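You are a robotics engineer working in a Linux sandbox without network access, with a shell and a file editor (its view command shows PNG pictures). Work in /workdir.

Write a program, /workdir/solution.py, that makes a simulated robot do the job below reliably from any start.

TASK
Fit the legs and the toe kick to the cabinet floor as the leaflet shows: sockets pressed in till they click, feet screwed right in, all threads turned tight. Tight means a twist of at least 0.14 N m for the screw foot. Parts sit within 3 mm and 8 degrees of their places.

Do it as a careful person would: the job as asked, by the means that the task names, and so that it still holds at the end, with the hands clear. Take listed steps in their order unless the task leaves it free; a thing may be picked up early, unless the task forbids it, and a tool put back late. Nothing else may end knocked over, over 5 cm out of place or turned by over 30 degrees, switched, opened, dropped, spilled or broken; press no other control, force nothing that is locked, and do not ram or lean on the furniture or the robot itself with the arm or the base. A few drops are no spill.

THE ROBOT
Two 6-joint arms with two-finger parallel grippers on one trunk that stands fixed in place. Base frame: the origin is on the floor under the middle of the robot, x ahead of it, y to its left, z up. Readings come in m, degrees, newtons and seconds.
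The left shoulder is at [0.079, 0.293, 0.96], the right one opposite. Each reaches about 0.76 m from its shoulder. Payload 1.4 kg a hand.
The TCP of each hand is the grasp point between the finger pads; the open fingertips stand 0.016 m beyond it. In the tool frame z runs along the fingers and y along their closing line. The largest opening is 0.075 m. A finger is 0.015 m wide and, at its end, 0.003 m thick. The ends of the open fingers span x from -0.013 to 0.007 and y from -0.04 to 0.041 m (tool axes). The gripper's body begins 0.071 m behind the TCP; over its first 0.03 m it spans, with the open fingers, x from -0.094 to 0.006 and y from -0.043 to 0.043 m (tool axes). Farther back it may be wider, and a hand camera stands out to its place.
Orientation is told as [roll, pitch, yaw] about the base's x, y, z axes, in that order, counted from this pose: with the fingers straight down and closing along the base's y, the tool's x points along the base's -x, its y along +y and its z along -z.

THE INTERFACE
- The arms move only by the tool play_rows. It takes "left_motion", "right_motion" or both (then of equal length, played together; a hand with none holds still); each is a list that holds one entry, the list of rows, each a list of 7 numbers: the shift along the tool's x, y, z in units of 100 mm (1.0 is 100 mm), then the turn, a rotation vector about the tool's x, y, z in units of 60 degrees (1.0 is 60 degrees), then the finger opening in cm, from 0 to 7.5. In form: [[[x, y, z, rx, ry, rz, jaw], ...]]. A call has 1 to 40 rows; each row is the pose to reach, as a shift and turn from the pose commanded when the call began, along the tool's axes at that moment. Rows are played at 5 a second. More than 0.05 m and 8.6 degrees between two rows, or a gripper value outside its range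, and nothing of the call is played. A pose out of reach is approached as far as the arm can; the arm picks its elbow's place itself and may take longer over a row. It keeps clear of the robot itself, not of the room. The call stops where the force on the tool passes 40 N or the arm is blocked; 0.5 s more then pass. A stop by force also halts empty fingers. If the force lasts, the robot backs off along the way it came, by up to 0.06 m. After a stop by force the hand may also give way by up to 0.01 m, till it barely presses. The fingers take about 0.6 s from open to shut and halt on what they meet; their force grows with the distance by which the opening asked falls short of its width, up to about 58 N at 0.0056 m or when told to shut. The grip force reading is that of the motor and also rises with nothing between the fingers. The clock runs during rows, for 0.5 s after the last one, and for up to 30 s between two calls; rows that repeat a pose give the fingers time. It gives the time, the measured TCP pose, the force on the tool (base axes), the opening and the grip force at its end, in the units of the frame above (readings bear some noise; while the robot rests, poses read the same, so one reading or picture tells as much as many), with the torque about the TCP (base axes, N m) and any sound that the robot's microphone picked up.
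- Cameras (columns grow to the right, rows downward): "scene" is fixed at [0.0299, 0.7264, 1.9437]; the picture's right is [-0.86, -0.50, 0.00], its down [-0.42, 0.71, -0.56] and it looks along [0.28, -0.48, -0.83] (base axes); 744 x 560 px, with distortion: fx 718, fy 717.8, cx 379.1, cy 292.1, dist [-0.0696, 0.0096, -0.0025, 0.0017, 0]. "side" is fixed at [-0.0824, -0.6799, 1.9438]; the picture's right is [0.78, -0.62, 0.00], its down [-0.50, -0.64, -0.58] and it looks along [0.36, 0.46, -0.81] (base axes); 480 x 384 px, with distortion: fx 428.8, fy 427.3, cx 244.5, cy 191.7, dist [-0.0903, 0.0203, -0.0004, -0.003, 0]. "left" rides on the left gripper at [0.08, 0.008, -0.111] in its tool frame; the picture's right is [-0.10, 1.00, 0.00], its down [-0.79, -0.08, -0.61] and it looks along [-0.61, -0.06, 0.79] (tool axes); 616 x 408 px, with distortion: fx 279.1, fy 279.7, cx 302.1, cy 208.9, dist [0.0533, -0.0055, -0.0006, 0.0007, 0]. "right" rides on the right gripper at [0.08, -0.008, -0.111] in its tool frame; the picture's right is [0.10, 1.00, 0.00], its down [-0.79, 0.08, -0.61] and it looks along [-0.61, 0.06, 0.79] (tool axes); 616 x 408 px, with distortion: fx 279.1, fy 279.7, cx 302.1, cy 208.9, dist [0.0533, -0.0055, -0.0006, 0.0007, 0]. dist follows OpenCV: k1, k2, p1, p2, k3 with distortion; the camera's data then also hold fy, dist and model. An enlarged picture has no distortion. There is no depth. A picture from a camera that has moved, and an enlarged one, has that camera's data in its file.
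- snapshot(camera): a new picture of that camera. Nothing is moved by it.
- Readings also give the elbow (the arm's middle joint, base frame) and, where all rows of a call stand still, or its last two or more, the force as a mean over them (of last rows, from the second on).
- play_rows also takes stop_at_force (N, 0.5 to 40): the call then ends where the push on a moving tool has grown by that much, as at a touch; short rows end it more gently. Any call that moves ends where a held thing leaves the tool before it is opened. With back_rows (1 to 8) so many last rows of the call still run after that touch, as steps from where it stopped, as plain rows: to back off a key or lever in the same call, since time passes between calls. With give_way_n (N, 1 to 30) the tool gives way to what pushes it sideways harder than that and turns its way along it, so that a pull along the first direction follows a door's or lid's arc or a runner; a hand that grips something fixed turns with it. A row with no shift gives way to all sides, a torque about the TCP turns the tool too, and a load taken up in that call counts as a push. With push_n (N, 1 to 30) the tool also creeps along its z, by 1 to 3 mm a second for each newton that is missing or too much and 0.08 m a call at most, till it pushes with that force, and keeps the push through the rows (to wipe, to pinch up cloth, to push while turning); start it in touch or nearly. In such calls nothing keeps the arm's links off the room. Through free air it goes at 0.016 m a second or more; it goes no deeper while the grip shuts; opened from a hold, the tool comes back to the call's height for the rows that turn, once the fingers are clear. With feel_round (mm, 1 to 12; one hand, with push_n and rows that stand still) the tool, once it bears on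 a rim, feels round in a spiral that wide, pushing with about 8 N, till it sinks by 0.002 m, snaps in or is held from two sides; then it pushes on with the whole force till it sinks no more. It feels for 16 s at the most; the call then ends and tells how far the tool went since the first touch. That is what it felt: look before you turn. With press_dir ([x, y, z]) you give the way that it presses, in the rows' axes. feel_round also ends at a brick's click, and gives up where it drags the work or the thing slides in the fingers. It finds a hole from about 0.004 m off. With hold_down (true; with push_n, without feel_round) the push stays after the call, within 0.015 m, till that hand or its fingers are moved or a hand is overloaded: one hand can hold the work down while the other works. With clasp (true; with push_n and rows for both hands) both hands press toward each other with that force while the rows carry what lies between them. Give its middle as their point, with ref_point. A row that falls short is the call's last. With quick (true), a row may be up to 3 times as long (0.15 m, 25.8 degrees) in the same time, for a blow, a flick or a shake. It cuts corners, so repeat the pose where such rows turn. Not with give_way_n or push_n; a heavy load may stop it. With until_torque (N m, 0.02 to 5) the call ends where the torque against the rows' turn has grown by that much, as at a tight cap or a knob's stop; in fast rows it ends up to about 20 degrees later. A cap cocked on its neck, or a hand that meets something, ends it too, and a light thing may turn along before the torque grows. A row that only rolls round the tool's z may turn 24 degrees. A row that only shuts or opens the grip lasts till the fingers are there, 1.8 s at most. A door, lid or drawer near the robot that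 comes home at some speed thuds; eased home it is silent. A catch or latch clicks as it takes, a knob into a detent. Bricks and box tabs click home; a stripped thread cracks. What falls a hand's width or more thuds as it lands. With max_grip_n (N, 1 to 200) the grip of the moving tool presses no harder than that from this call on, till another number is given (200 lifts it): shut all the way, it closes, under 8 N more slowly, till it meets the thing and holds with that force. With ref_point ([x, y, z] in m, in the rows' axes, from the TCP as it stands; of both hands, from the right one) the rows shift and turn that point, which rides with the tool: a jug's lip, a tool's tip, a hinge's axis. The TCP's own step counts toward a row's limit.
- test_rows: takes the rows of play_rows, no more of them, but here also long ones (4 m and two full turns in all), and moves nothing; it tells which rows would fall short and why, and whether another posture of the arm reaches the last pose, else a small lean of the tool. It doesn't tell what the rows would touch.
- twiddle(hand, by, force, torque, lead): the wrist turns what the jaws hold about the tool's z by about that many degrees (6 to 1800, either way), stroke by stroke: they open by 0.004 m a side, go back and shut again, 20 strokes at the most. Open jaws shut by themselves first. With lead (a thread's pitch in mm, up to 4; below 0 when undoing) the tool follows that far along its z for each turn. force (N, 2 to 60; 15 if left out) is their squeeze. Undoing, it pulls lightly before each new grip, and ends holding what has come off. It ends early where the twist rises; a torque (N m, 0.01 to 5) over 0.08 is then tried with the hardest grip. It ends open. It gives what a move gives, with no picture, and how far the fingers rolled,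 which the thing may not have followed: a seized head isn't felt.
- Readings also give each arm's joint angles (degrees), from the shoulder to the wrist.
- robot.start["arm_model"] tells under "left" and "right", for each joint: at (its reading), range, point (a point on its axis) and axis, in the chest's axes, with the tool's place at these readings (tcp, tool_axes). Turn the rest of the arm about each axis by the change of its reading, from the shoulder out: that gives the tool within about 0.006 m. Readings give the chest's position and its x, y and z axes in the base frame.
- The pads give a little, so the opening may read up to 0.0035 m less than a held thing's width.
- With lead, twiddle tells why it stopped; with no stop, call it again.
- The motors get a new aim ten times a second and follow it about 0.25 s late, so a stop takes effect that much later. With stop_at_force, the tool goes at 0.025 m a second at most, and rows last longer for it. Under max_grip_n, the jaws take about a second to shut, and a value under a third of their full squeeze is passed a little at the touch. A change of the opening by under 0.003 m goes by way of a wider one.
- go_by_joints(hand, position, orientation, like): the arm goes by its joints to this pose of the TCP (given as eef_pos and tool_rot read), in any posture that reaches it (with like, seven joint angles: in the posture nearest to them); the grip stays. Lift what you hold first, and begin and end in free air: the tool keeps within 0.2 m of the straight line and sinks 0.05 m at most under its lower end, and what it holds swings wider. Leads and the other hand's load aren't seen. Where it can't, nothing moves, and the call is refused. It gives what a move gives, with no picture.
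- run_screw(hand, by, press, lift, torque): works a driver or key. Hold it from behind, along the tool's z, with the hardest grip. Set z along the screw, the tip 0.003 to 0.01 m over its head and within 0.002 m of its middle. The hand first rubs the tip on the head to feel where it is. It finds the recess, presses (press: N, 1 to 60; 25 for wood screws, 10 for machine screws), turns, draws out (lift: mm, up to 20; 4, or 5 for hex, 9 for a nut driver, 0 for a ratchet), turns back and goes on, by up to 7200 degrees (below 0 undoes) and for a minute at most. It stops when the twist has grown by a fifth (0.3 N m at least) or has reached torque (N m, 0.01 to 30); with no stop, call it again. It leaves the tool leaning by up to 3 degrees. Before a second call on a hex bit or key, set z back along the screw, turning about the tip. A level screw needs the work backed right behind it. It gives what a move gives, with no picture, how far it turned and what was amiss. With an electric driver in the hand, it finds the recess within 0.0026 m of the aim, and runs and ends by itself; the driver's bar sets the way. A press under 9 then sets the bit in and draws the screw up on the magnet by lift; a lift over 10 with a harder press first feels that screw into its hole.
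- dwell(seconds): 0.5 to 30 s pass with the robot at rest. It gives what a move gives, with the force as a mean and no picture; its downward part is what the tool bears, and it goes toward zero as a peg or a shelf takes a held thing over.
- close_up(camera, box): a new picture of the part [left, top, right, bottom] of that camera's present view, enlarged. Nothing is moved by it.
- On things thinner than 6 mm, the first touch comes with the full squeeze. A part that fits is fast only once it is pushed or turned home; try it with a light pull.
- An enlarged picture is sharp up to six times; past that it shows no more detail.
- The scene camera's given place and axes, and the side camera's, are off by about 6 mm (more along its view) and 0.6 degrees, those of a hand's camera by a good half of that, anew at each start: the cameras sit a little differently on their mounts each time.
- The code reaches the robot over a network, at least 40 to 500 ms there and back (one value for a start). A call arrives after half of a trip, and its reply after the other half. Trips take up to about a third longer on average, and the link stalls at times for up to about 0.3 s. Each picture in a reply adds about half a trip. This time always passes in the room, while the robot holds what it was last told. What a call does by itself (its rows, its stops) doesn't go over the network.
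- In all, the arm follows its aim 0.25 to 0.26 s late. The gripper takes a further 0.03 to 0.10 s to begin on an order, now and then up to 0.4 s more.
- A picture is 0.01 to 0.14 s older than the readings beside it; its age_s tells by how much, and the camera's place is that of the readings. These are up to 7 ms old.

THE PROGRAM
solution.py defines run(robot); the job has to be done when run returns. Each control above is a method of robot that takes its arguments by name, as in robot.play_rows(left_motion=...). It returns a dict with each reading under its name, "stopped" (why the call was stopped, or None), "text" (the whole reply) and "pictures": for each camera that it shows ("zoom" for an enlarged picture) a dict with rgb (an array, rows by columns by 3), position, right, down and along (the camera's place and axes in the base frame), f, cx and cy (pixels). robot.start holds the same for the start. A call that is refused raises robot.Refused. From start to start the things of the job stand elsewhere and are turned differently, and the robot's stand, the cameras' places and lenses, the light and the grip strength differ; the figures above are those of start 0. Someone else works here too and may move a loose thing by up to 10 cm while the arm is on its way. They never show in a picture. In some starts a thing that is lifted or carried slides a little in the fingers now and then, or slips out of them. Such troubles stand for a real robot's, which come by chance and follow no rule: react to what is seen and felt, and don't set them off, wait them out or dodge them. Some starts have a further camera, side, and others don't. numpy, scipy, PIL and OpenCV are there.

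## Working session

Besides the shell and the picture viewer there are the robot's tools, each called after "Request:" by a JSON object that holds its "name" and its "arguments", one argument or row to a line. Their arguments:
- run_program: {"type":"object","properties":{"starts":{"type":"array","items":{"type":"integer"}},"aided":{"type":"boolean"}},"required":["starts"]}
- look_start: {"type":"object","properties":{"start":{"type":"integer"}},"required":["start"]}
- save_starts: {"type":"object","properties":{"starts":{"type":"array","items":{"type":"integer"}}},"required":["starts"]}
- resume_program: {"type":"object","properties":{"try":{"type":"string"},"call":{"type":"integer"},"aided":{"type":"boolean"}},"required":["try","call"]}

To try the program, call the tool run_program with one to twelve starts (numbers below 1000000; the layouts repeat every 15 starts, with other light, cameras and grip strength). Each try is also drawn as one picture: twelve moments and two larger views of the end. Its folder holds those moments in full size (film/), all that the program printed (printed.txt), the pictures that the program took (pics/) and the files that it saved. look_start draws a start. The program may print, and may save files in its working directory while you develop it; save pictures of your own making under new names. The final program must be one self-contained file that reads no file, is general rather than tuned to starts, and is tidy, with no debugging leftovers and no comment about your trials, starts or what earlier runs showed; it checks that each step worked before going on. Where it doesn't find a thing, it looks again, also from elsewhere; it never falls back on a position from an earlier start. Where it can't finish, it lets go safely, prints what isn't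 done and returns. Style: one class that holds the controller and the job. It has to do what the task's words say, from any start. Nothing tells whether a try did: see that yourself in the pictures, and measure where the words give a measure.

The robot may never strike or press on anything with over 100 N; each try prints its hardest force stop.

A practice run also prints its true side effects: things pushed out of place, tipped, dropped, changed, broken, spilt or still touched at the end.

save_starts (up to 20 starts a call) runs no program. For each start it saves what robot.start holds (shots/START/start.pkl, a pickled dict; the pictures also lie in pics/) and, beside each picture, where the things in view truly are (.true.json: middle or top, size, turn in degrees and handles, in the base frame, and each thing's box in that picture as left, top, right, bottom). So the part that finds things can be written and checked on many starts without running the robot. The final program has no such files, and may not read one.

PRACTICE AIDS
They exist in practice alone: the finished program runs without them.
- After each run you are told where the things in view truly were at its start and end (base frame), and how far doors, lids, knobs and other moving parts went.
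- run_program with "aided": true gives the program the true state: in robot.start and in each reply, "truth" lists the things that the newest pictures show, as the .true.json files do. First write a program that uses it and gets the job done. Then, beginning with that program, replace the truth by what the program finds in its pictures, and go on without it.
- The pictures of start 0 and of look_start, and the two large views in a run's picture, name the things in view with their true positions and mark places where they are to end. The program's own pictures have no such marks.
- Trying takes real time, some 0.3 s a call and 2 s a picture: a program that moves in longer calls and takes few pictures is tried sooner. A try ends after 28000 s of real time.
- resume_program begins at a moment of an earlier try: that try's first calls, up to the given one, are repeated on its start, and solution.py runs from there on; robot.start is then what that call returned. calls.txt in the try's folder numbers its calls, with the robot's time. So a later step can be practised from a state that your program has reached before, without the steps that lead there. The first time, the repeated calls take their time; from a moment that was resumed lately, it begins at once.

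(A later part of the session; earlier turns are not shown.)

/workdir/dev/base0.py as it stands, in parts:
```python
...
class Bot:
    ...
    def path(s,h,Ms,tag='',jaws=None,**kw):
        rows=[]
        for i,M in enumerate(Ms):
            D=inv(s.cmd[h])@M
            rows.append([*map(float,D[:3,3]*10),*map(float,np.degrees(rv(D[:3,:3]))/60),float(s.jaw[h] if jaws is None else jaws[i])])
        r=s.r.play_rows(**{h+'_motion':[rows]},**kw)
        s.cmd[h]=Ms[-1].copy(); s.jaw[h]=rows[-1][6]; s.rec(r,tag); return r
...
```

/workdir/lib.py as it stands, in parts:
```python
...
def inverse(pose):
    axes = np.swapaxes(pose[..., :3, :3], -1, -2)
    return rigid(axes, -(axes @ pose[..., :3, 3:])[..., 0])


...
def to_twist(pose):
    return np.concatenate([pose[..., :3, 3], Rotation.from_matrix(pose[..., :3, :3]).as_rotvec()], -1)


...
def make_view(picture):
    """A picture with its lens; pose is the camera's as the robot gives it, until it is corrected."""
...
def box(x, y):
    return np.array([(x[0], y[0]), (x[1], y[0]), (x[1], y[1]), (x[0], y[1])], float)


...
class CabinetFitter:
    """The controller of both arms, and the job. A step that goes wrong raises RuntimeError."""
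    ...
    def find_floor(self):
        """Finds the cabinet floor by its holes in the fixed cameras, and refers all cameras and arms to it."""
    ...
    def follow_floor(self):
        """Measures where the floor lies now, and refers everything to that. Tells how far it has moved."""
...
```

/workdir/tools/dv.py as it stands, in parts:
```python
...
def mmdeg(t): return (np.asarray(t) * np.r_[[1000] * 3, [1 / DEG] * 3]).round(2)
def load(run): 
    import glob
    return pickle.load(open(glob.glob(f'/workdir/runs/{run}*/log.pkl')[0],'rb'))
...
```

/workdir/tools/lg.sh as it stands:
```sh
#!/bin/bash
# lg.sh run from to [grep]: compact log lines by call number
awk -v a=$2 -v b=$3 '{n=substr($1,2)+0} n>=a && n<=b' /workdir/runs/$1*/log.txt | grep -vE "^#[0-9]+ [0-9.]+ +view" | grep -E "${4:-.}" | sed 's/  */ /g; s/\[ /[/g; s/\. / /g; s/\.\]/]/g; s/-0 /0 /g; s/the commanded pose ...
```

```bash
cd /workdir; cat > tools/fakefloor.py <<'EOF'
import sys; sys.path.insert(0,'/workdir/tools')
from dv import *
class Fake:
    Refused=KeyError
    def __init__(s,start): s.start=start
    def snapshot(s,camera): return {'pictures':{camera:s.start['pictures'][camera]}}
    def close_up(s,camera,box):
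        p=s.start['pictures'][camera]; v=make_view(p); k=v.size[0]/(box[2]-box[0])
        K=np.array([[v.focal[0],0,v.centre[0]],[0,v.focal[1],v.centre[1]],[0,0,1]]); f=v.focal[0]*k; c=(v.centre-box[:2])*k
        m=cv2.initUndistortRectifyMap(K,v.dist,None,np.array([[f,0,c[0]],[0,f,c[1]],[0,0,1]]),tuple(int(n) for n in v.size),cv2.CV_32FC1)
        return {'pictures':{'zoom':{**p,'rgb':cv2.remap(v.rgb,*m,cv2.INTER_CUBIC),'f':f,'fy':f,'cx':c[0],'cy':c[1],'dist':None}}}
for run in sys.argv[1:]:
    s=CabinetFitter(Fake(pickle.load(open(f'/workdir/runs/{run}/start.pkl','rb'))))
    try: s.find_floor(); print(run,list(s.stands),mmdeg(to_twist(inverse(s.arms[0].stand))), s.follow_floor(), s.floor_seen is not None and mmdeg(to_twist(s.floor_seen)))
    except RuntimeError as e: print(run,e)
EOF
export OMP_NUM_THREADS=1 OPENBLAS_NUM_THREADS=1; timeout 500 python3 tools/fakefloor.py 022_start74 022_start60 022_start67 022_start84
```

```text
022_start74 the cabinet floor wasn't found
022_start60 ['scene', 'side'] [454.9   -2.5  740.     0.     0.    -0.07] 0.0 False
022_start67 ['scene', 'side'] [ 334.12 -369.59  740.      0.      0.    -44.88] 0.0 [ 0.85  0.47  0.    0.    0.   -0.1 ]
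022_start84 the cabinet floor wasn't found
```

Request:
{"name": "run_program", "arguments": {
  "starts": [100,101,102,103,104,105,106,107,109,112,113,114],
  "aided": true
}}

```text
start 100: the program ran to its end; ended at 1033 s after 634 calls; force stops 0; side effects: none; picture: runs/023_start100/film.png
truly, at the start (base frame, m): leg tube middle [0.351, 0.421, 0.785], turned 176.0 degrees; leg tube middle [0.467, 0.415, 0.785], turned 122.0 degrees; leg tube middle [0.492, 0.197, 0.785], turned 89.0 degrees; leg tube middle [0.552, 0.202, 0.785], turned 56.0 degrees; toe kick clip middle [0.515, -0.288, 0.749], turned -140.0 degrees; toe kick clip middle [0.612, -0.203, 0.749], turned -40.0 degrees; toe kick middle [0.534, -0.036, 0.796], turned -94.0 degrees; leg socket middle [0.235, -0.253, 0.758], turned -120.0 degrees; screw foot middle [0.198, -0.467, 0.761], turned 79.0 degrees; leg socket middle [0.233, 0.237, 0.758], turned 149.0 degrees; screw foot middle [0.386, -0.463, 0.761], turned -74.0 degrees; leg socket middle [0.228, -0.382, 0.758], turned 31.0 degrees; screw foot middle [0.542, -0.443, 0.761], turned 176.0 degrees; leg socket middle [0.227, 0.388, 0.758], turned 96.0 degrees; screw foot middle [0.667, -0.319, 0.761], turned -72.0 degrees; holder block middle [0.375, 0.29, 0.752], turned -90.0 degrees
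truly, at the end (base frame, m): leg tube middle [0.423, -0.14, 0.811], turned 89.0 degrees; leg tube middle [0.423, 0.1, 0.811], turned 90.0 degrees; leg tube middle [0.273, -0.14, 0.811], turned 0.0 degrees; leg tube middle [0.273, 0.1, 0.811], turned 0.0 degrees; toe kick clip middle [0.265, -0.14, 0.795], turned -90.0 degrees; toe kick clip middle [0.265, 0.1, 0.795], turned -90.0 degrees; toe kick middle [0.232, -0.02, 0.808], turned -90.0 degrees; leg socket middle [0.423, -0.14, 0.768], turned 0.0 degrees; screw foot middle [0.273, -0.14, 0.857], turned 155.0 degrees; leg socket middle [0.273, 0.1, 0.768], turned 180.0 degrees; screw foot middle [0.422, -0.14, 0.857], turned -14.0 degrees; leg socket middle [0.273, -0.14, 0.768], turned 0.0 degrees; screw foot middle [0.423, 0.101, 0.857], turned -126.0 degrees; leg socket middle [0.423, 0.1, 0.768], turned 0.0 degrees; screw foot middle [0.273, 0.1, 0.857], turned -13.0 degrees; holder block middle [0.375, -0.33, 0.752], turned -90.0 degrees
The legs and the toe kick are fitted.
t 1031.7 real 2650 cpu 183

start 101: the program ran to its end; ended at 1168 s after 661 calls; force stops 0; side effects: none; picture: runs/023_start101/film.png
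truly, at the start (base frame, m): leg tube middle [0.291, 0.298, 0.785], turned -147.0 degrees; leg tube middle [0.653, 0.213, 0.785], turned -20.0 degrees; leg tube middle [0.446, 0.439, 0.785], turned 160.0 degrees; leg tube middle [0.582, 0.247, 0.785], turned -141.0 degrees; toe kick clip middle [0.661, -0.108, 0.749], turned -68.0 degrees; toe kick clip middle [0.61, -0.455, 0.749], turned 152.0 degrees; toe kick middle [0.578, -0.018, 0.796], turned -88.0 degrees; leg socket middle [0.272, -0.254, 0.758], turned -69.0 degrees; screw foot middle [0.324, -0.478, 0.761], turned 52.0 degrees; leg socket middle [0.275, 0.222, 0.758], turned -68.0 degrees; screw foot middle [0.71, -0.37, 0.761], turned 105.0 degrees; leg socket middle [0.267, -0.344, 0.758], turned 100.0 degrees; screw foot middle [0.214, -0.462, 0.761], turned -102.0 degrees; leg socket middle [0.292, 0.378, 0.758], turned 53.0 degrees; screw foot middle [0.578, -0.32, 0.761], turned -175.0 degrees; holder block middle [0.425, 0.29, 0.752], turned -90.0 degrees
truly, at the end (base frame, m): leg tube middle [0.322, -0.14, 0.811], turned -180.0 degrees; leg tube middle [0.473, -0.14, 0.811], turned -91.0 degrees; leg tube middle [0.322, 0.101, 0.811], turned 90.0 degrees; leg tube middle [0.544, 0.032, 0.759], turned -5.0 degrees; toe kick clip middle [0.314, 0.101, 0.795], turned -91.0 degrees; toe kick clip middle [0.314, -0.14, 0.795], turned -89.0 degrees; toe kick middle [0.263, -0.02, 0.808], turned -90.0 degrees; leg socket middle [0.473, -0.14, 0.768], turned 0.0 degrees; screw foot middle [0.473, -0.14, 0.857], turned 112.0 degrees; leg socket middle [0.322, 0.1, 0.768], turned 0.0 degrees; screw foot middle [0.297, -0.285, 0.76], turned 98.0 degrees; leg socket middle [0.323, -0.14, 0.768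], turned 90.0 degrees; screw foot middle [0.465, 0.092, 0.807], turned 109.0 degrees; leg socket middle [0.473, 0.1, 0.767], turned -90.0 degrees; screw foot middle [0.553, 0.093, 0.766], turned 25.0 degrees; holder block middle [0.425, -0.33, 0.752], turned -90.0 degrees
Setback: the fingers didn't close on the socket.
Setback: the foot isn't seen on its leg.
Setback: the foot isn't seen on its leg.
Setback: the foot isn't where it was seen.
Setback: the foot isn't where it was seen.
Setback: the leg isn't where it was seen.
Not done: 1 x tube, 3 x foot, 3 x screwing a foot tight, the toe kick.
t 1167.9 real 2675 cpu 349

start 102: the program ran to its end; ended at 1333 s after 738 calls; force stops 0; side effects: none; picture: runs/023_start102/film.png
truly, at the start (base frame, m): leg tube middle [0.393, 0.347, 0.785], turned 83.0 degrees; leg tube middle [0.579, 0.334, 0.785], turned 157.0 degrees; leg tube middle [0.686, 0.128, 0.785], turned 17.0 degrees; leg tube middle [0.737, 0.21, 0.785], turned 7.0 degrees; toe kick clip middle [0.653, -0.451, 0.749], turned -6.0 degrees; toe kick clip middle [0.637, -0.547, 0.749], turned -59.0 degrees; toe kick middle [0.702, -0.192, 0.796], turned -107.0 degrees; leg socket middle [0.385, -0.349, 0.758], turned -101.0 degrees; screw foot middle [0.741, -0.514, 0.761], turned 45.0 degrees; leg socket middle [0.391, 0.168, 0.758], turned -41.0 degrees; screw foot middle [0.473, -0.36, 0.767], turned 17.0 degrees; leg socket middle [0.363, -0.462, 0.758], turned -95.0 degrees; screw foot middle [0.564, -0.355, 0.767], turned -86.0 degrees; leg socket middle [0.381, 0.259, 0.758], turned 51.0 degrees; screw foot middle [0.42, -0.557, 0.761], turned 113.0 degrees; blue lead middle [0.409, 0.48, 0.743]
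truly, at the end (base frame, m): leg tube middle [0.423, 0.0, 0.81], turned 0.0 degrees; leg tube middle [0.573, 0.0, 0.811], turned 90.0 degrees; leg tube middle [0.423, -0.24, 0.811], turned 0.0 degrees; leg tube middle [0.572, -0.24, 0.811], turned -91.0 degrees; toe kick clip middle [0.415, 0.0, 0.795], turned -90.0 degrees; toe kick clip middle [0.415, -0.24, 0.795], turned -89.0 degrees; toe kick middle [0.382, -0.121, 0.808], turned -90.0 degrees; leg socket middle [0.573, -0.24, 0.768], turned -90.0 degrees; screw foot middle [0.423, 0.0, 0.857], turned 74.0 degrees; leg socket middle [0.573, 0.0, 0.768], turned -90.0 degrees; screw foot middle [0.573, 0.0, 0.857], turned 45.0 degrees; leg socket middle [0.423, -0.24, 0.768], turned -90.0 degrees; screw foot middle [0.422, -0.24, 0.857], turned -71.0 degrees; leg socket middle [0.423, 0.0, 0.767], turned 90.0 degrees; screw foot middle [0.572, -0.24, 0.857], turned 156.0 degrees; blue lead middle [0.409, 0.48, 0.743]
Setback: the right arm was stopped: right hand out of reach, approached as far as the arm can.
The legs and the toe kick are fitted.
t 1328.5 real 3033 cpu 138

start 103: the program ran to its end; ended at 1177 s after 707 calls; force stops 0; side effects: none; picture: runs/023_start103/film.png
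truly, at the start (base frame, m): leg tube middle [0.514, 0.388, 0.785], turned -121.0 degrees; leg tube middle [0.554, 0.221, 0.785], turned 66.0 degrees; leg tube middle [0.661, 0.299, 0.785], turned -172.0 degrees; leg tube middle [0.424, 0.152, 0.775], turned -180.0 degrees; toe kick clip middle [0.653, -0.074, 0.749], turned 74.0 degrees; toe kick clip middle [0.649, -0.239, 0.749], turned 84.0 degrees; toe kick middle [0.579, -0.02, 0.796], turned -90.0 degrees; leg socket middle [0.289, -0.277, 0.758], turned 150.0 degrees; screw foot middle [0.388, -0.475, 0.761], turned -20.0 degrees; leg socket middle [0.247, 0.235, 0.758], turned -74.0 degrees; screw foot middle [0.312, -0.473, 0.761], turned 2.0 degrees; leg socket middle [0.287, -0.383, 0.758], turned 16.0 degrees; screw foot middle [0.654, 0.026, 0.761], turned -88.0 degrees; leg socket middle [0.367, 0.441, 0.758], turned 23.0 degrees; screw foot middle [0.653, -0.345, 0.761], turned 26.0 degrees; holder block middle [0.425, -0.33, 0.752], turned -90.0 degrees
truly, at the end (base frame, m): leg tube middle [0.473, 0.1, 0.811], turned 178.0 degrees; leg tube middle [0.473, -0.14, 0.81], turned -2.0 degrees; leg tube middle [0.324, -0.14, 0.81], turned 89.0 degrees; leg tube middle [0.324, 0.1, 0.81], turned 90.0 degrees; toe kick clip middle [0.316, -0.14, 0.795], turned -90.0 degrees; toe kick clip middle [0.316, 0.1, 0.795], turned -90.0 degrees; toe kick middle [0.282, -0.02, 0.808], turned -90.0 degrees; leg socket middle [0.323, 0.1, 0.767], turned -90.0 degrees; screw foot middle [0.473, 0.1, 0.857], turned 52.0 degrees; leg socket middle [0.323, -0.14, 0.767], turned -90.0 degrees; screw foot middle [0.473, -0.14, 0.857], turned 59.0 degrees; leg socket middle [0.473, -0.14, 0.767], turned 90.0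 degrees; screw foot middle [0.324, -0.14, 0.857], turned -119.0 degrees; leg socket middle [0.473, 0.1, 0.768], turned -90.0 degrees; screw foot middle [0.324, 0.1, 0.857], turned 86.0 degrees; holder block middle [0.425, -0.33, 0.752], turned -90.0 degrees
Setback: there is no clear way for the left arm.
The legs and the toe kick are fitted.
t 1175.1 real 2906 cpu 195

start 104: the program ran to its end; ended at 1242 s after 813 calls; force stops 0; side effects: none; picture: runs/023_start104/film.png
truly, at the start (base frame, m): leg tube middle [0.426, 0.436, 0.785], turned -102.0 degrees; leg tube middle [0.716, 0.262, 0.785], turned -163.0 degrees; leg tube middle [0.319, 0.451, 0.785], turned 83.0 degrees; leg tube middle [0.508, 0.446, 0.785], turned 126.0 degrees; toe kick clip middle [0.679, -0.335, 0.749], turned -107.0 degrees; toe kick clip middle [0.637, -0.446, 0.749], turned -146.0 degrees; toe kick middle [0.645, 0.053, 0.796], turned -97.0 degrees; leg socket middle [0.322, -0.347, 0.758], turned -104.0 degrees; screw foot middle [0.732, -0.444, 0.761], turned -164.0 degrees; leg socket middle [0.301, 0.22, 0.758], turned -178.0 degrees; screw foot middle [0.371, -0.463, 0.761], turned -61.0 degrees; leg socket middle [0.286, -0.439, 0.758], turned 80.0 degrees; screw foot middle [0.685, -0.214, 0.761], turned -45.0 degrees; leg socket middle [0.332, 0.303, 0.758], turned -35.0 degrees; screw foot middle [0.461, -0.468, 0.761], turned -167.0 degrees; holder block middle [0.475, 0.29, 0.752], turned -90.0 degrees
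truly, at the end (base frame, m): leg tube middle [0.373, -0.14, 0.811], turned 180.0 degrees; leg tube middle [0.522, -0.141, 0.81], turned 179.0 degrees; leg tube middle [0.373, 0.1, 0.811], turned 0.0 degrees; leg tube middle [0.523, 0.1, 0.81], turned 89.0 degrees; toe kick clip middle [0.365, 0.1, 0.795], turned -90.0 degrees; toe kick clip middle [0.365, -0.14, 0.795], turned -90.0 degrees; toe kick middle [0.332, -0.019, 0.808], turned -90.0 degrees; leg socket middle [0.522, -0.141, 0.767], turned 0.0 degrees; screw foot middle [0.373, -0.14, 0.857], turned -114.0 degrees; leg socket middle [0.523, 0.099, 0.767], turned 180.0 degrees; screw foot middle [0.522, -0.141, 0.857], turned -17.0 degrees; leg socket middle [0.372, -0.14, 0.768], turned 90.0 degrees; screw foot middle [0.373, 0.1, 0.857], turned -1.0 degrees; leg socket middle [0.373, 0.1, 0.768], turned 0.0 degrees; screw foot middle [0.523, 0.1, 0.857], turned -109.0 degrees; blue lead middle [0.359, 0.58, 0.743]
The legs and the toe kick are fitted.
t 1239.6 real 2925 cpu 121

start 105: the program ran to its end; ended at 1139 s after 700 calls; force stops 0; side effects: none; picture: runs/023_start105/film.png
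truly, at the start (base frame, m): leg tube middle [0.417, 0.432, 0.785], turned -178.0 degrees; leg tube middle [0.335, 0.312, 0.785], turned 158.0 degrees; leg tube middle [0.5, 0.156, 0.775], turned 9.0 degrees; leg tube middle [0.65, 0.239, 0.785], turned -56.0 degrees; toe kick clip middle [0.569, -0.467, 0.749], turned 17.0 degrees; toe kick clip middle [0.766, -0.366, 0.749], turned -111.0 degrees; toe kick middle [0.638, -0.019, 0.796], turned -87.0 degrees; leg socket middle [0.329, -0.257, 0.758], turned -100.0 degrees; screw foot middle [0.422, -0.265, 0.767], turned -83.0 degrees; leg socket middle [0.335, 0.223, 0.758], turned -62.0 degrees; screw foot middle [0.629, -0.268, 0.761], turned -59.0 degrees; leg socket middle [0.327, -0.362, 0.758], turned -79.0 degrees; screw foot middle [0.433, -0.447, 0.761], turned -29.0 degrees; leg socket middle [0.32, 0.435, 0.758], turned 139.0 degrees; screw foot middle [0.322, -0.464, 0.761], turned 142.0 degrees; holder block middle [0.475, 0.29, 0.752], turned -90.0 degrees
truly, at the end (base frame, m): leg tube middle [0.373, -0.14, 0.81], turned 90.0 degrees; leg tube middle [0.523, 0.1, 0.81], turned 89.0 degrees; leg tube middle [0.374, 0.1, 0.811], turned 180.0 degrees; leg tube middle [0.523, -0.14, 0.81], turned -90.0 degrees; toe kick clip middle [0.365, -0.14, 0.795], turned -90.0 degrees; toe kick clip middle [0.366, 0.1, 0.796], turned -90.0 degrees; toe kick middle [0.332, -0.02, 0.808], turned -90.0 degrees; leg socket middle [0.523, -0.14, 0.767], turned -90.0 degrees; screw foot middle [0.523, 0.1, 0.857], turned -39.0 degrees; leg socket middle [0.373, 0.1, 0.768], turned 0.0 degrees; screw foot middle [0.375, 0.1, 0.858], turned -29.0 degrees; leg socket middle [0.373, -0.14, 0.767], turned -90.0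 degrees; screw foot middle [0.373, -0.14, 0.857], turned 16.0 degrees; leg socket middle [0.523, 0.1, 0.767], turned 90.0 degrees; screw foot middle [0.523, -0.14, 0.857], turned -173.0 degrees; blue lead middle [0.359, 0.58, 0.743]
The legs and the toe kick are fitted.
t 1136.8 real 2810 cpu 172

start 106: the program ran to its end; ended at 1590 s after 1016 calls; force stops 0; side effects: none; picture: runs/023_start106/film.png
truly, at the start (base frame, m): leg tube middle [0.381, 0.374, 0.785], turned -94.0 degrees; leg tube middle [0.327, 0.367, 0.785], turned 7.0 degrees; leg tube middle [0.574, 0.223, 0.785], turned 175.0 degrees; leg tube middle [0.532, 0.164, 0.785], turned -171.0 degrees; toe kick clip middle [0.703, -0.497, 0.749], turned 161.0 degrees; toe kick clip middle [0.616, -0.446, 0.749], turned -1.0 degrees; toe kick middle [0.622, -0.068, 0.796], turned -91.0 degrees; leg socket middle [0.277, -0.309, 0.758], turned -94.0 degrees; screw foot middle [0.389, -0.302, 0.767], turned -92.0 degrees; leg socket middle [0.285, 0.183, 0.758], turned 7.0 degrees; screw foot middle [0.43, -0.504, 0.761], turned -1.0 degrees; leg socket middle [0.268, -0.403, 0.758], turned 86.0 degrees; screw foot middle [0.603, -0.338, 0.761], turned 154.0 degrees; leg socket middle [0.277, 0.269, 0.758], turned -78.0 degrees; screw foot middle [0.347, -0.503, 0.761], turned 42.0 degrees; holder block middle [0.432, -0.349, 0.752], turned -92.0 degrees
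truly, at the end (base frame, m): leg tube middle [0.323, 0.05, 0.811], turned 180.0 degrees; leg tube middle [0.473, -0.19, 0.81], turned -91.0 degrees; leg tube middle [0.323, -0.19, 0.81], turned 90.0 degrees; leg tube middle [0.473, 0.05, 0.81], turned 178.0 degrees; toe kick clip middle [0.315, 0.05, 0.795], turned -90.0 degrees; toe kick clip middle [0.315, -0.19, 0.795], turned -90.0 degrees; toe kick middle [0.282, -0.07, 0.808], turned -90.0 degrees; leg socket middle [0.473, -0.19, 0.767], turned -90.0 degrees; screw foot middle [0.322, 0.05, 0.857], turned -47.0 degrees; leg socket middle [0.323, 0.05, 0.768], turned 0.0 degrees; screw foot middle [0.473, -0.19, 0.857], turned 44.0 degrees; leg socket middle [0.323, -0.19, 0.767], turned 90.0 degrees; screw foot middle [0.473, 0.05, 0.857], turned -164.0 degrees; leg socket middle [0.473, 0.05, 0.767], turned -90.0 degrees; screw foot middle [0.323, -0.19, 0.857], turned 88.0 degrees; blue lead middle [0.309, 0.53, 0.743]
The legs and the toe kick are fitted.
t 1588.1 real 3617 cpu 170

start 107: the program ran to its end; ended at 1741 s after 1140 calls; force stops 0; side effects: none; picture: runs/023_start107/film.png
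truly, at the start (base frame, m): leg tube middle [0.651, 0.087, 0.785], turned 50.0 degrees; leg tube middle [0.529, 0.349, 0.785], turned 47.0 degrees; leg tube middle [0.253, 0.206, 0.785], turned -112.0 degrees; leg tube middle [0.682, 0.164, 0.785], turned -117.0 degrees; toe kick clip middle [0.603, -0.398, 0.749], turned -136.0 degrees; toe kick clip middle [0.31, -0.559, 0.749], turned 91.0 degrees; toe kick middle [0.611, -0.134, 0.796], turned -100.0 degrees; leg socket middle [0.238, -0.392, 0.758], turned 20.0 degrees; screw foot middle [0.583, -0.512, 0.761], turned 40.0 degrees; leg socket middle [0.286, 0.134, 0.758], turned -112.0 degrees; screw foot middle [0.326, -0.385, 0.761], turned -137.0 degrees; leg socket middle [0.28, -0.475, 0.758], turned -90.0 degrees; screw foot middle [0.44, -0.556, 0.761], turned 76.0 degrees; leg socket middle [0.411, 0.355, 0.758], turned 67.0 degrees; screw foot middle [0.47, -0.475, 0.767], turned -90.0 degrees; blue lead middle [0.309, 0.48, 0.743]
truly, at the end (base frame, m): leg tube middle [0.323, -0.001, 0.811], turned 0.0 degrees; leg tube middle [0.473, 0.0, 0.811], turned -91.0 degrees; leg tube middle [0.473, -0.24, 0.811], turned -1.0 degrees; leg tube middle [0.323, -0.24, 0.81], turned 179.0 degrees; toe kick clip middle [0.315, -0.241, 0.795], turned -89.0 degrees; toe kick clip middle [0.315, -0.001, 0.795], turned -90.0 degrees; toe kick middle [0.281, -0.121, 0.808], turned -90.0 degrees; leg socket middle [0.323, -0.24, 0.767], turned -90.0 degrees; screw foot middle [0.473, 0.0, 0.857], turned 99.0 degrees; leg socket middle [0.323, 0.0, 0.768], turned -90.0 degrees; screw foot middle [0.323, -0.24, 0.857], turned -124.0 degrees; leg socket middle [0.473, -0.24, 0.768], turned -180.0 degrees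; screw foot middle [0.473, -0.24, 0.857], turned 150.0 degrees; leg socket middle [0.473, 0.0, 0.768], turned 0.0 degrees; screw foot middle [0.323, -0.001, 0.857], turned -16.0 degrees; blue lead middle [0.309, 0.48, 0.743]
Setback: the socket isn't seen on its leg.
Setback: the socket isn't where it was seen.
Setback: the socket has left the hand.
Setback: the tube isn't where it was seen.
Setback: the leg isn't where it was seen.
The legs and the toe kick are fitted.
t 1737.0 real 3999 cpu 214

start 109: the program ran to its end; ended at 1368 s after 837 calls; force stops 0; side effects: none; picture: runs/023_start109/film.png
truly, at the start (base frame, m): leg tube middle [0.441, 0.36, 0.785], turned 9.0 degrees; leg tube middle [0.716, 0.162, 0.785], turned 109.0 degrees; leg tube middle [0.447, 0.419, 0.785], turned -121.0 degrees; leg tube middle [0.528, 0.142, 0.785], turned 176.0 degrees; toe kick clip middle [0.747, -0.292, 0.749], turned -91.0 degrees; toe kick clip middle [0.529, -0.516, 0.749], turned 88.0 degrees; toe kick middle [0.679, -0.07, 0.796], turned -90.0 degrees; leg socket middle [0.362, -0.318, 0.758], turned 90.0 degrees; screw foot middle [0.413, -0.398, 0.76], turned -91.0 degrees; leg socket middle [0.357, 0.168, 0.758], turned -116.0 degrees; screw foot middle [0.686, -0.377, 0.761], turned -28.0 degrees; leg socket middle [0.404, -0.513, 0.758], turned 151.0 degrees; screw foot middle [0.622, -0.526, 0.761], turned -90.0 degrees; leg socket middle [0.356, 0.267, 0.758], turned -176.0 degrees; screw foot middle [0.352, -0.401, 0.761], turned -168.0 degrees; holder block middle [0.525, -0.38, 0.752], turned -90.0 degrees
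truly, at the end (base frame, m): leg tube middle [0.572, -0.19, 0.811], turned -91.0 degrees; leg tube middle [0.423, -0.191, 0.811], turned 90.0 degrees; leg tube middle [0.423, 0.049, 0.81], turned -180.0 degrees; leg tube middle [0.572, 0.05, 0.81], turned 180.0 degrees; toe kick clip middle [0.415, 0.05, 0.795], turned -90.0 degrees; toe kick clip middle [0.415, -0.191, 0.795], turned -90.0 degrees; toe kick middle [0.381, -0.07, 0.808], turned -90.0 degrees; leg socket middle [0.423, -0.191, 0.768], turned 90.0 degrees; screw foot middle [0.423, -0.191, 0.857], turned 6.0 degrees; leg socket middle [0.572, 0.05, 0.767], turned -90.0 degrees; screw foot middle [0.572, 0.05, 0.857], turned -14.0 degrees; leg socket middle [0.573, -0.19, 0.768], turned -180.0 degrees; screw foot middle [0.423, 0.049, 0.857], turned 0.0 degrees; leg socket middle [0.422, 0.05, 0.767], turned -180.0 degrees; screw foot middle [0.572, -0.19, 0.857], turned -156.0 degrees; blue lead middle [0.409, 0.53, 0.743]
Setback: the hand didn't get down to the clip.
Setback: the hand didn't get down to the clip.
The legs and the toe kick are fitted.
t 1365.4 real 3200 cpu 228

start 112: the program ran to its end; ended at 1173 s after 814 calls; force stops 0; side effects: none; picture: runs/023_start112/film.png
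truly, at the start (base frame, m): leg tube middle [0.685, -0.07, 0.785], turned 36.0 degrees; leg tube middle [0.672, -0.255, 0.785], turned 32.0 degrees; leg tube middle [0.797, -0.215, 0.785], turned 32.0 degrees; leg tube middle [0.502, -0.583, 0.785], turned -59.0 degrees; toe kick clip middle [0.221, -0.837, 0.749], turned 150.0 degrees; toe kick clip middle [0.387, -0.816, 0.749], turned -46.0 degrees; toe kick middle [0.468, -0.487, 0.796], turned -136.0 degrees; leg socket middle [0.061, -0.481, 0.758], turned -138.0 degrees; screw foot middle [0.138, -0.541, 0.767], turned -135.0 degrees; leg socket middle [0.42, -0.11, 0.758], turned -81.0 degrees; screw foot middle [0.209, -0.689, 0.759], turned 85.0 degrees; leg socket middle [-0.007, -0.556, 0.758], turned 106.0 degrees; screw foot middle [0.387, -0.666, 0.761], turned 21.0 degrees; leg socket middle [0.494, -0.034, 0.758], turned -34.0 degrees; screw foot middle [0.281, -0.64, 0.761], turned -22.0 degrees; holder block middle [0.138, -0.605, 0.752], turned -135.0 degrees
truly, at the end (base frame, m): leg tube middle [0.433, -0.188, 0.81], turned 45.0 degrees; leg tube middle [0.371, -0.463, 0.811], turned -46.0 degrees; leg tube middle [0.265, -0.358, 0.81], turned 45.0 degrees; leg tube middle [0.54, -0.293, 0.811], turned -45.0 degrees; toe kick clip middle [0.428, -0.182, 0.795], turned -135.0 degrees; toe kick clip middle [0.259, -0.353, 0.795], turned -135.0 degrees; toe kick middle [0.32, -0.243, 0.808], turned -135.0 degrees; leg socket middle [0.265, -0.358, 0.767], turned 45.0 degrees; screw foot middle [0.265, -0.358, 0.857], turned -75.0 degrees; leg socket middle [0.54, -0.293, 0.768], turned -45.0 degrees; screw foot middle [0.433, -0.188, 0.857], turned 150.0 degrees; leg socket middle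 [0.433, -0.187, 0.767], turned -135.0 degrees; screw foot middle [0.54, -0.293, 0.857], turned 50.0 degrees; leg socket middle [0.371, -0.463, 0.768], turned -135.0 degrees; screw foot middle [0.371, -0.464, 0.857], turned 37.0 degrees; holder block middle [0.138, -0.605, 0.752], turned -135.0 degrees
Setback: the socket isn't seen on its leg.
Setback: the socket isn't seen on its leg.
The legs and the toe kick are fitted.
t 1171.1 real 2881 cpu 216

start 113: the program ran to its end; ended at 1364 s after 800 calls; force stops 0; side effects: none; picture: runs/023_start113/film.png
truly, at the start (base frame, m): leg tube middle [0.485, 0.517, 0.785], turned -68.0 degrees; leg tube middle [0.304, 0.512, 0.785], turned 38.0 degrees; leg tube middle [0.666, 0.34, 0.785], turned 170.0 degrees; leg tube middle [0.421, 0.533, 0.785], turned 103.0 degrees; toe kick clip middle [0.709, -0.015, 0.749], turned 179.0 degrees; toe kick clip middle [0.702, -0.199, 0.749], turned -177.0 degrees; toe kick middle [0.631, 0.078, 0.796], turned -94.0 degrees; leg socket middle [0.313, -0.192, 0.758], turned 38.0 degrees; screw foot middle [0.572, -0.353, 0.761], turned 37.0 degrees; leg socket middle [0.32, 0.331, 0.758], turned -113.0 degrees; screw foot middle [0.435, -0.25, 0.767], turned -95.0 degrees; leg socket middle [0.314, -0.299, 0.758], turned -171.0 degrees; screw foot middle [0.588, -0.228, 0.759], turned -125.0 degrees; leg socket middle [0.312, 0.427, 0.758], turned -82.0 degrees; screw foot middle [0.434, -0.357, 0.761], turned 178.0 degrees; holder block middle [0.483, -0.209, 0.752], turned -95.0 degrees
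truly, at the end (base frame, m): leg tube middle [0.373, 0.2, 0.81], turned -91.0 degrees; leg tube middle [0.523, 0.2, 0.81], turned 0.0 degrees; leg tube middle [0.373, -0.04, 0.81], turned 90.0 degrees; leg tube middle [0.523, -0.041, 0.81], turned -1.0 degrees; toe kick clip middle [0.365, 0.2, 0.795], turned -90.0 degrees; toe kick clip middle [0.365, -0.041, 0.795], turned -90.0 degrees; toe kick middle [0.332, 0.079, 0.808], turned -90.0 degrees; leg socket middle [0.523, -0.04, 0.767], turned 0.0 degrees; screw foot middle [0.523, 0.2, 0.857], turned -81.0 degrees; leg socket middle [0.373, 0.2, 0.767], turned -90.0 degrees; screw foot middle [0.373, -0.04, 0.857], turned -50.0 degrees; leg socket middle [0.373, -0.04, 0.767], turned 180.0 degrees; screw foot middle [0.373, 0.2, 0.857], turned -77.0 degrees; leg socket middle [0.523, 0.2, 0.767], turned -90.0 degrees; screw foot middle [0.523, -0.041, 0.857], turned -139.0 degrees; blue lead middle [0.359, 0.68, 0.743]
Setback: the foot isn't where it was seen.
The legs and the toe kick are fitted.
t 1361.8 real 3262 cpu 364

start 114: the program ran to its end; ended at 1707 s after 849 calls; force stops 0; side effects: legs leg4 on the floor; legs foot4 on the floor; picture: runs/023_start114/film.png
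truly, at the start (base frame, m): leg tube middle [0.277, 0.327, 0.785], turned -105.0 degrees; leg tube middle [0.444, 0.191, 0.791], turned -89.0 degrees; leg tube middle [0.325, 0.264, 0.785], turned 69.0 degrees; leg tube middle [0.567, 0.357, 0.785], turned -14.0 degrees; toe kick clip middle [0.722, -0.235, 0.749], turned -171.0 degrees; toe kick clip middle [0.382, -0.511, 0.749], turned -54.0 degrees; toe kick middle [0.645, -0.109, 0.796], turned -88.0 degrees; leg socket middle [0.285, -0.293, 0.758], turned 91.0 degrees; screw foot middle [0.368, -0.314, 0.761], turned -155.0 degrees; leg socket middle [0.346, 0.171, 0.758], turned -106.0 degrees; screw foot middle [0.632, -0.376, 0.761], turned -3.0 degrees; leg socket middle [0.315, -0.419, 0.758], turned -100.0 degrees; screw foot middle [0.491, -0.515, 0.761], turned 180.0 degrees; leg socket middle [0.409, 0.39, 0.758], turned -23.0 degrees; screw foot middle [0.764, -0.487, 0.761], turned 107.0 degrees; holder block middle [0.489, 0.236, 0.752], turned -89.0 degrees
truly, at the end (base frame, m): leg tube middle [0.373, -0.19, 0.81], turned 88.0 degrees; leg tube middle [0.523, 0.05, 0.811], turned -92.0 degrees; leg tube middle [0.523, -0.19, 0.81], turned -1.0 degrees; leg tube middle [0.355, 0.468, 0.019], turned -53.0 degrees; toe kick clip middle [0.364, 0.048, 0.795], turned -91.0 degrees; toe kick clip middle [0.364, -0.19, 0.795], turned -89.0 degrees; toe kick middle [0.31, -0.069, 0.808], turned -90.0 degrees; leg socket middle [0.523, -0.19, 0.767], turned 90.0 degrees; screw foot middle [0.523, -0.19, 0.857], turned -141.0 degrees; leg socket middle [0.523, 0.05, 0.768], turned -90.0 degrees; screw foot middle [0.523, 0.05, 0.857], turned 24.0 degrees; leg socket middle [0.373, -0.19,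 0.767], turned -90.0 degrees; screw foot middle [0.373, -0.19, 0.857], turned -138.0 degrees; leg socket middle [0.373, 0.05, 0.767], turned 0.0 degrees; screw foot middle [0.402, 0.506, 0.026], turned 126.0 degrees; blue lead middle [0.359, 0.53, 0.743]
Setback: the leg isn't where it was seen.
Setback: the right arm was stopped: stopped in row 6 (right hand): the arm was blocked; the commanded pose is now the measured one.
Setback: the tube isn't where it was seen.
Setback: the tube isn't where it was seen.
Setback: no tube can be brought to its place.
Setback: no tube can be brought to its place.
Not done: 1 x tube, 1 x foot, 1 x screwing a foot tight, the toe kick.
t 1707.1 real 3734 cpu 555
```

```bash
cd /workdir; W=150 tools/lg.sh 023_start101 0 100000 'TROUBLE\|GRASP\|STEP' | tail -32 | cut -c1-150; echo; W=150 tools/lg.sh 023_start114 0 100000 'TROUBLE\|GRASP\|STEP' | tail -32 | cut -c1-150
```

```text
(no output)
```

```bash
cd /workdir; cat tools/lg.sh; wc -l src/*.py; ls runs | tail -15
```

```text
#!/bin/bash
# lg.sh run from to [grep]: compact log lines by call number
awk -v a=$2 -v b=$3 '{n=substr($1,2)+0} n>=a && n<=b' /workdir/runs/$1*/log.txt | grep -vE "^#[0-9]+ [0-9.]+ +view" | grep -E "${4:-.}" | sed 's/  */ /g; s/\[ /[/g; s/\. / /g; s/\.\]/]/g; s/-0 /0 /g; s/the commanded pose is now the measured one//; s/<next_step//' | sed -E "${Q:-s/ q \[.*e \[[^]]*\]//}" | cut -c1-${W:-215}
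   233 src/a_geometry.py
   128 src/b_camera.py
   224 src/c_shapes.py
    79 src/d_parts.py
   189 src/e_search.py
   281 src/f_plan.py
   281 src/j_control.py
   174 src/k_survey.py
   199 src/l_handle.py
   285 src/m_job.py
   302 src/n_kick.py
     4 src/z_run.py
  2379 total
022_start84
022_start86
022_start87
023_start100
023_start101
023_start102
023_start103
023_start104
023_start105
023_start106
023_start107
023_start109
023_start112
023_start113
023_start114
```

```bash
cd /workdir; grep -nE 'STEP|TROUBLE|RESULT|!!' runs/023_start101/log.txt | cut -c1-200 | head -100
```

```text
68:#59 72.2 STEP 4 x socket real 489 cpu 69
85:#72 120.5 TROUBLE in next_step RuntimeError("the fingers didn't close on the socket") ['next_step:2440', 'next_step:2347', 'advance:1803', 'fetch:1681', 'close_on:2456', 'close_on:1726']
105:#88 129.3 STEP 4 x socket real 568 cpu 84
126:#103 167.8     l bear<push_home 3 load [ 72.8 119.7   5. ] off [28.1 -0.7 52.9  1.5 -7.3 -0.7] F [ 1.7 -0.6 17.1] T [0.1  0.07 0.01] gap 39.8 54.5 q [-33  60  62  60  -5  59] e [ 0.03  5.48  2.9  
127:#103 167.8 RESULT push_home True
128:#103 167.8 RESULT feel_in True
134:#107 171.3 STEP 3 x socket real 626 cpu 86
156:#123 199.9     r bear<push_home 3 load [  71.6 -119.3    6.2] off [31.7 -0.3 49.2 -2.2 -7.6  0.9] F [ 0.4 -1.2 17. ] T [ 0.01  0.16 -0.01] gap 39.8 54.8 q [ 29  53  74  54   6 -61] e [ 0.02  5.08 
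157:#123 199.9 RESULT push_home True
158:#123 199.9 RESULT feel_in True
164:#127 203.2 STEP 2 x socket real 683 cpu 87
186:#143 224.7     r bear<push_home 3 load [ -76.1 -121.7    7.2] off [ 4.2  8.7 24.3  2.1 -0.6  0. ] F [ 0.3 -0.6 16.4] T [0.06 0.11 0.06] gap 39.8 55.2 q [ 29  32 112  37   1  29] e [-0.04  3.6   1.
187:#143 224.7 RESULT push_home True
188:#143 224.7 RESULT feel_in True
194:#147 227.8 STEP 1 x socket real 730 cpu 89
217:#164 256.9     l bear<push_home 3 load [-76.7 122.3   7.7] off [ 11.8 -14.2  26.   -3.7  -2.3   0. ] F [-0.6  0.5 17.2] T [ 0.19  0.18 -0.04] gap 39.8 55.1 q [-35  32 111  35  -2 -33] e [ 0.02  4.
218:#164 256.9 RESULT push_home True
219:#164 256.9 RESULT feel_in True
225:#168 260.6 STEP 4 x tube real 792 cpu 90
246:#182 283.1 RESULT push_home True
247:#182 283.1 RESULT feel_in True
253:#186 286.9 STEP 3 x tube real 844 cpu 94
274:#200 309.8 RESULT push_home True
275:#200 309.8 RESULT feel_in True
281:#204 313.2 STEP 2 x tube real 904 cpu 97
301:#217 334.8 RESULT push_home True
302:#217 334.8 RESULT feel_in True
308:#221 338.6 STEP 1 x tube real 956 cpu 100
329:#235 360.7 RESULT push_home True
330:#235 360.7 RESULT feel_in True
336:#239 364.0 STEP 2 x clip real 1015 cpu 103
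360:#256 395.3 RESULT push_home True
361:#256 395.3 RESULT feel_in True
374:#265 403.4 STEP 1 x clip real 1105 cpu 106
408:#288 446.0 STEP 1 x clip real 1210 cpu 118
431:#305 471.6 STEP 1 x clip real 1255 cpu 120
466:#330 507.7 STEP 1 x clip real 1328 cpu 122
489:#346 530.9 RESULT push_home True
490:#346 530.9 RESULT feel_in True
504:#355 540.8 STEP 4 x foot real 1405 cpu 125
526:#369 562.8 RESULT feel_in True
532:#373 565.9 STEP 3 x foot real 1456 cpu 129
587:#421 654.0 RESULT tighten True
593:#423 655.6 STEP 3 x foot real 1657 cpu 130
654:#463 712.2 RESULT feel_in False
681:#480 733.6 RESULT feel_in True
687:#484 736.7 TROUBLE in next_step RuntimeError("the foot isn't seen on its leg") ['next_step:2440', 'next_step:2347', 'advance:1805', 'deliver:1854', 'leave_on_leg:1951']
724:#517 830.9 STEP 3 x foot real 2071 cpu 205
744:#531 862.4 RESULT feel_in True
750:#535 865.5 TROUBLE in next_step RuntimeError("the foot isn't seen on its leg") ['next_step:2440', 'next_step:2347', 'advance:1805', 'deliver:1854', 'leave_on_leg:1951']
785:#566 945.2 STEP 3 x foot real 2266 cpu 255
791:#569 954.1 TROUBLE in next_step RuntimeError("the foot isn't where it was seen") ['next_step:2440', 'next_step:2347', 'advance:1803', 'fetch:1674', 'look_closely:1660']
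826:#600 1028.9 STEP 3 x foot real 2429 cpu 299
833:#604 1044.5 TROUBLE in next_step RuntimeError("the foot isn't where it was seen") ['next_step:2440', 'next_step:2347', 'advance:1803', 'fetch:1674', 'look_closely:1660']
868:#635 1120.7 STEP 3 x foot real 2602 cpu 343
886:#647 1143.8 TROUBLE in next_step RuntimeError("the leg isn't where it was seen") ['next_step:2440', 'next_step:2347', 'advance:1805', 'deliver:1852', 'take_aim:1870']
```

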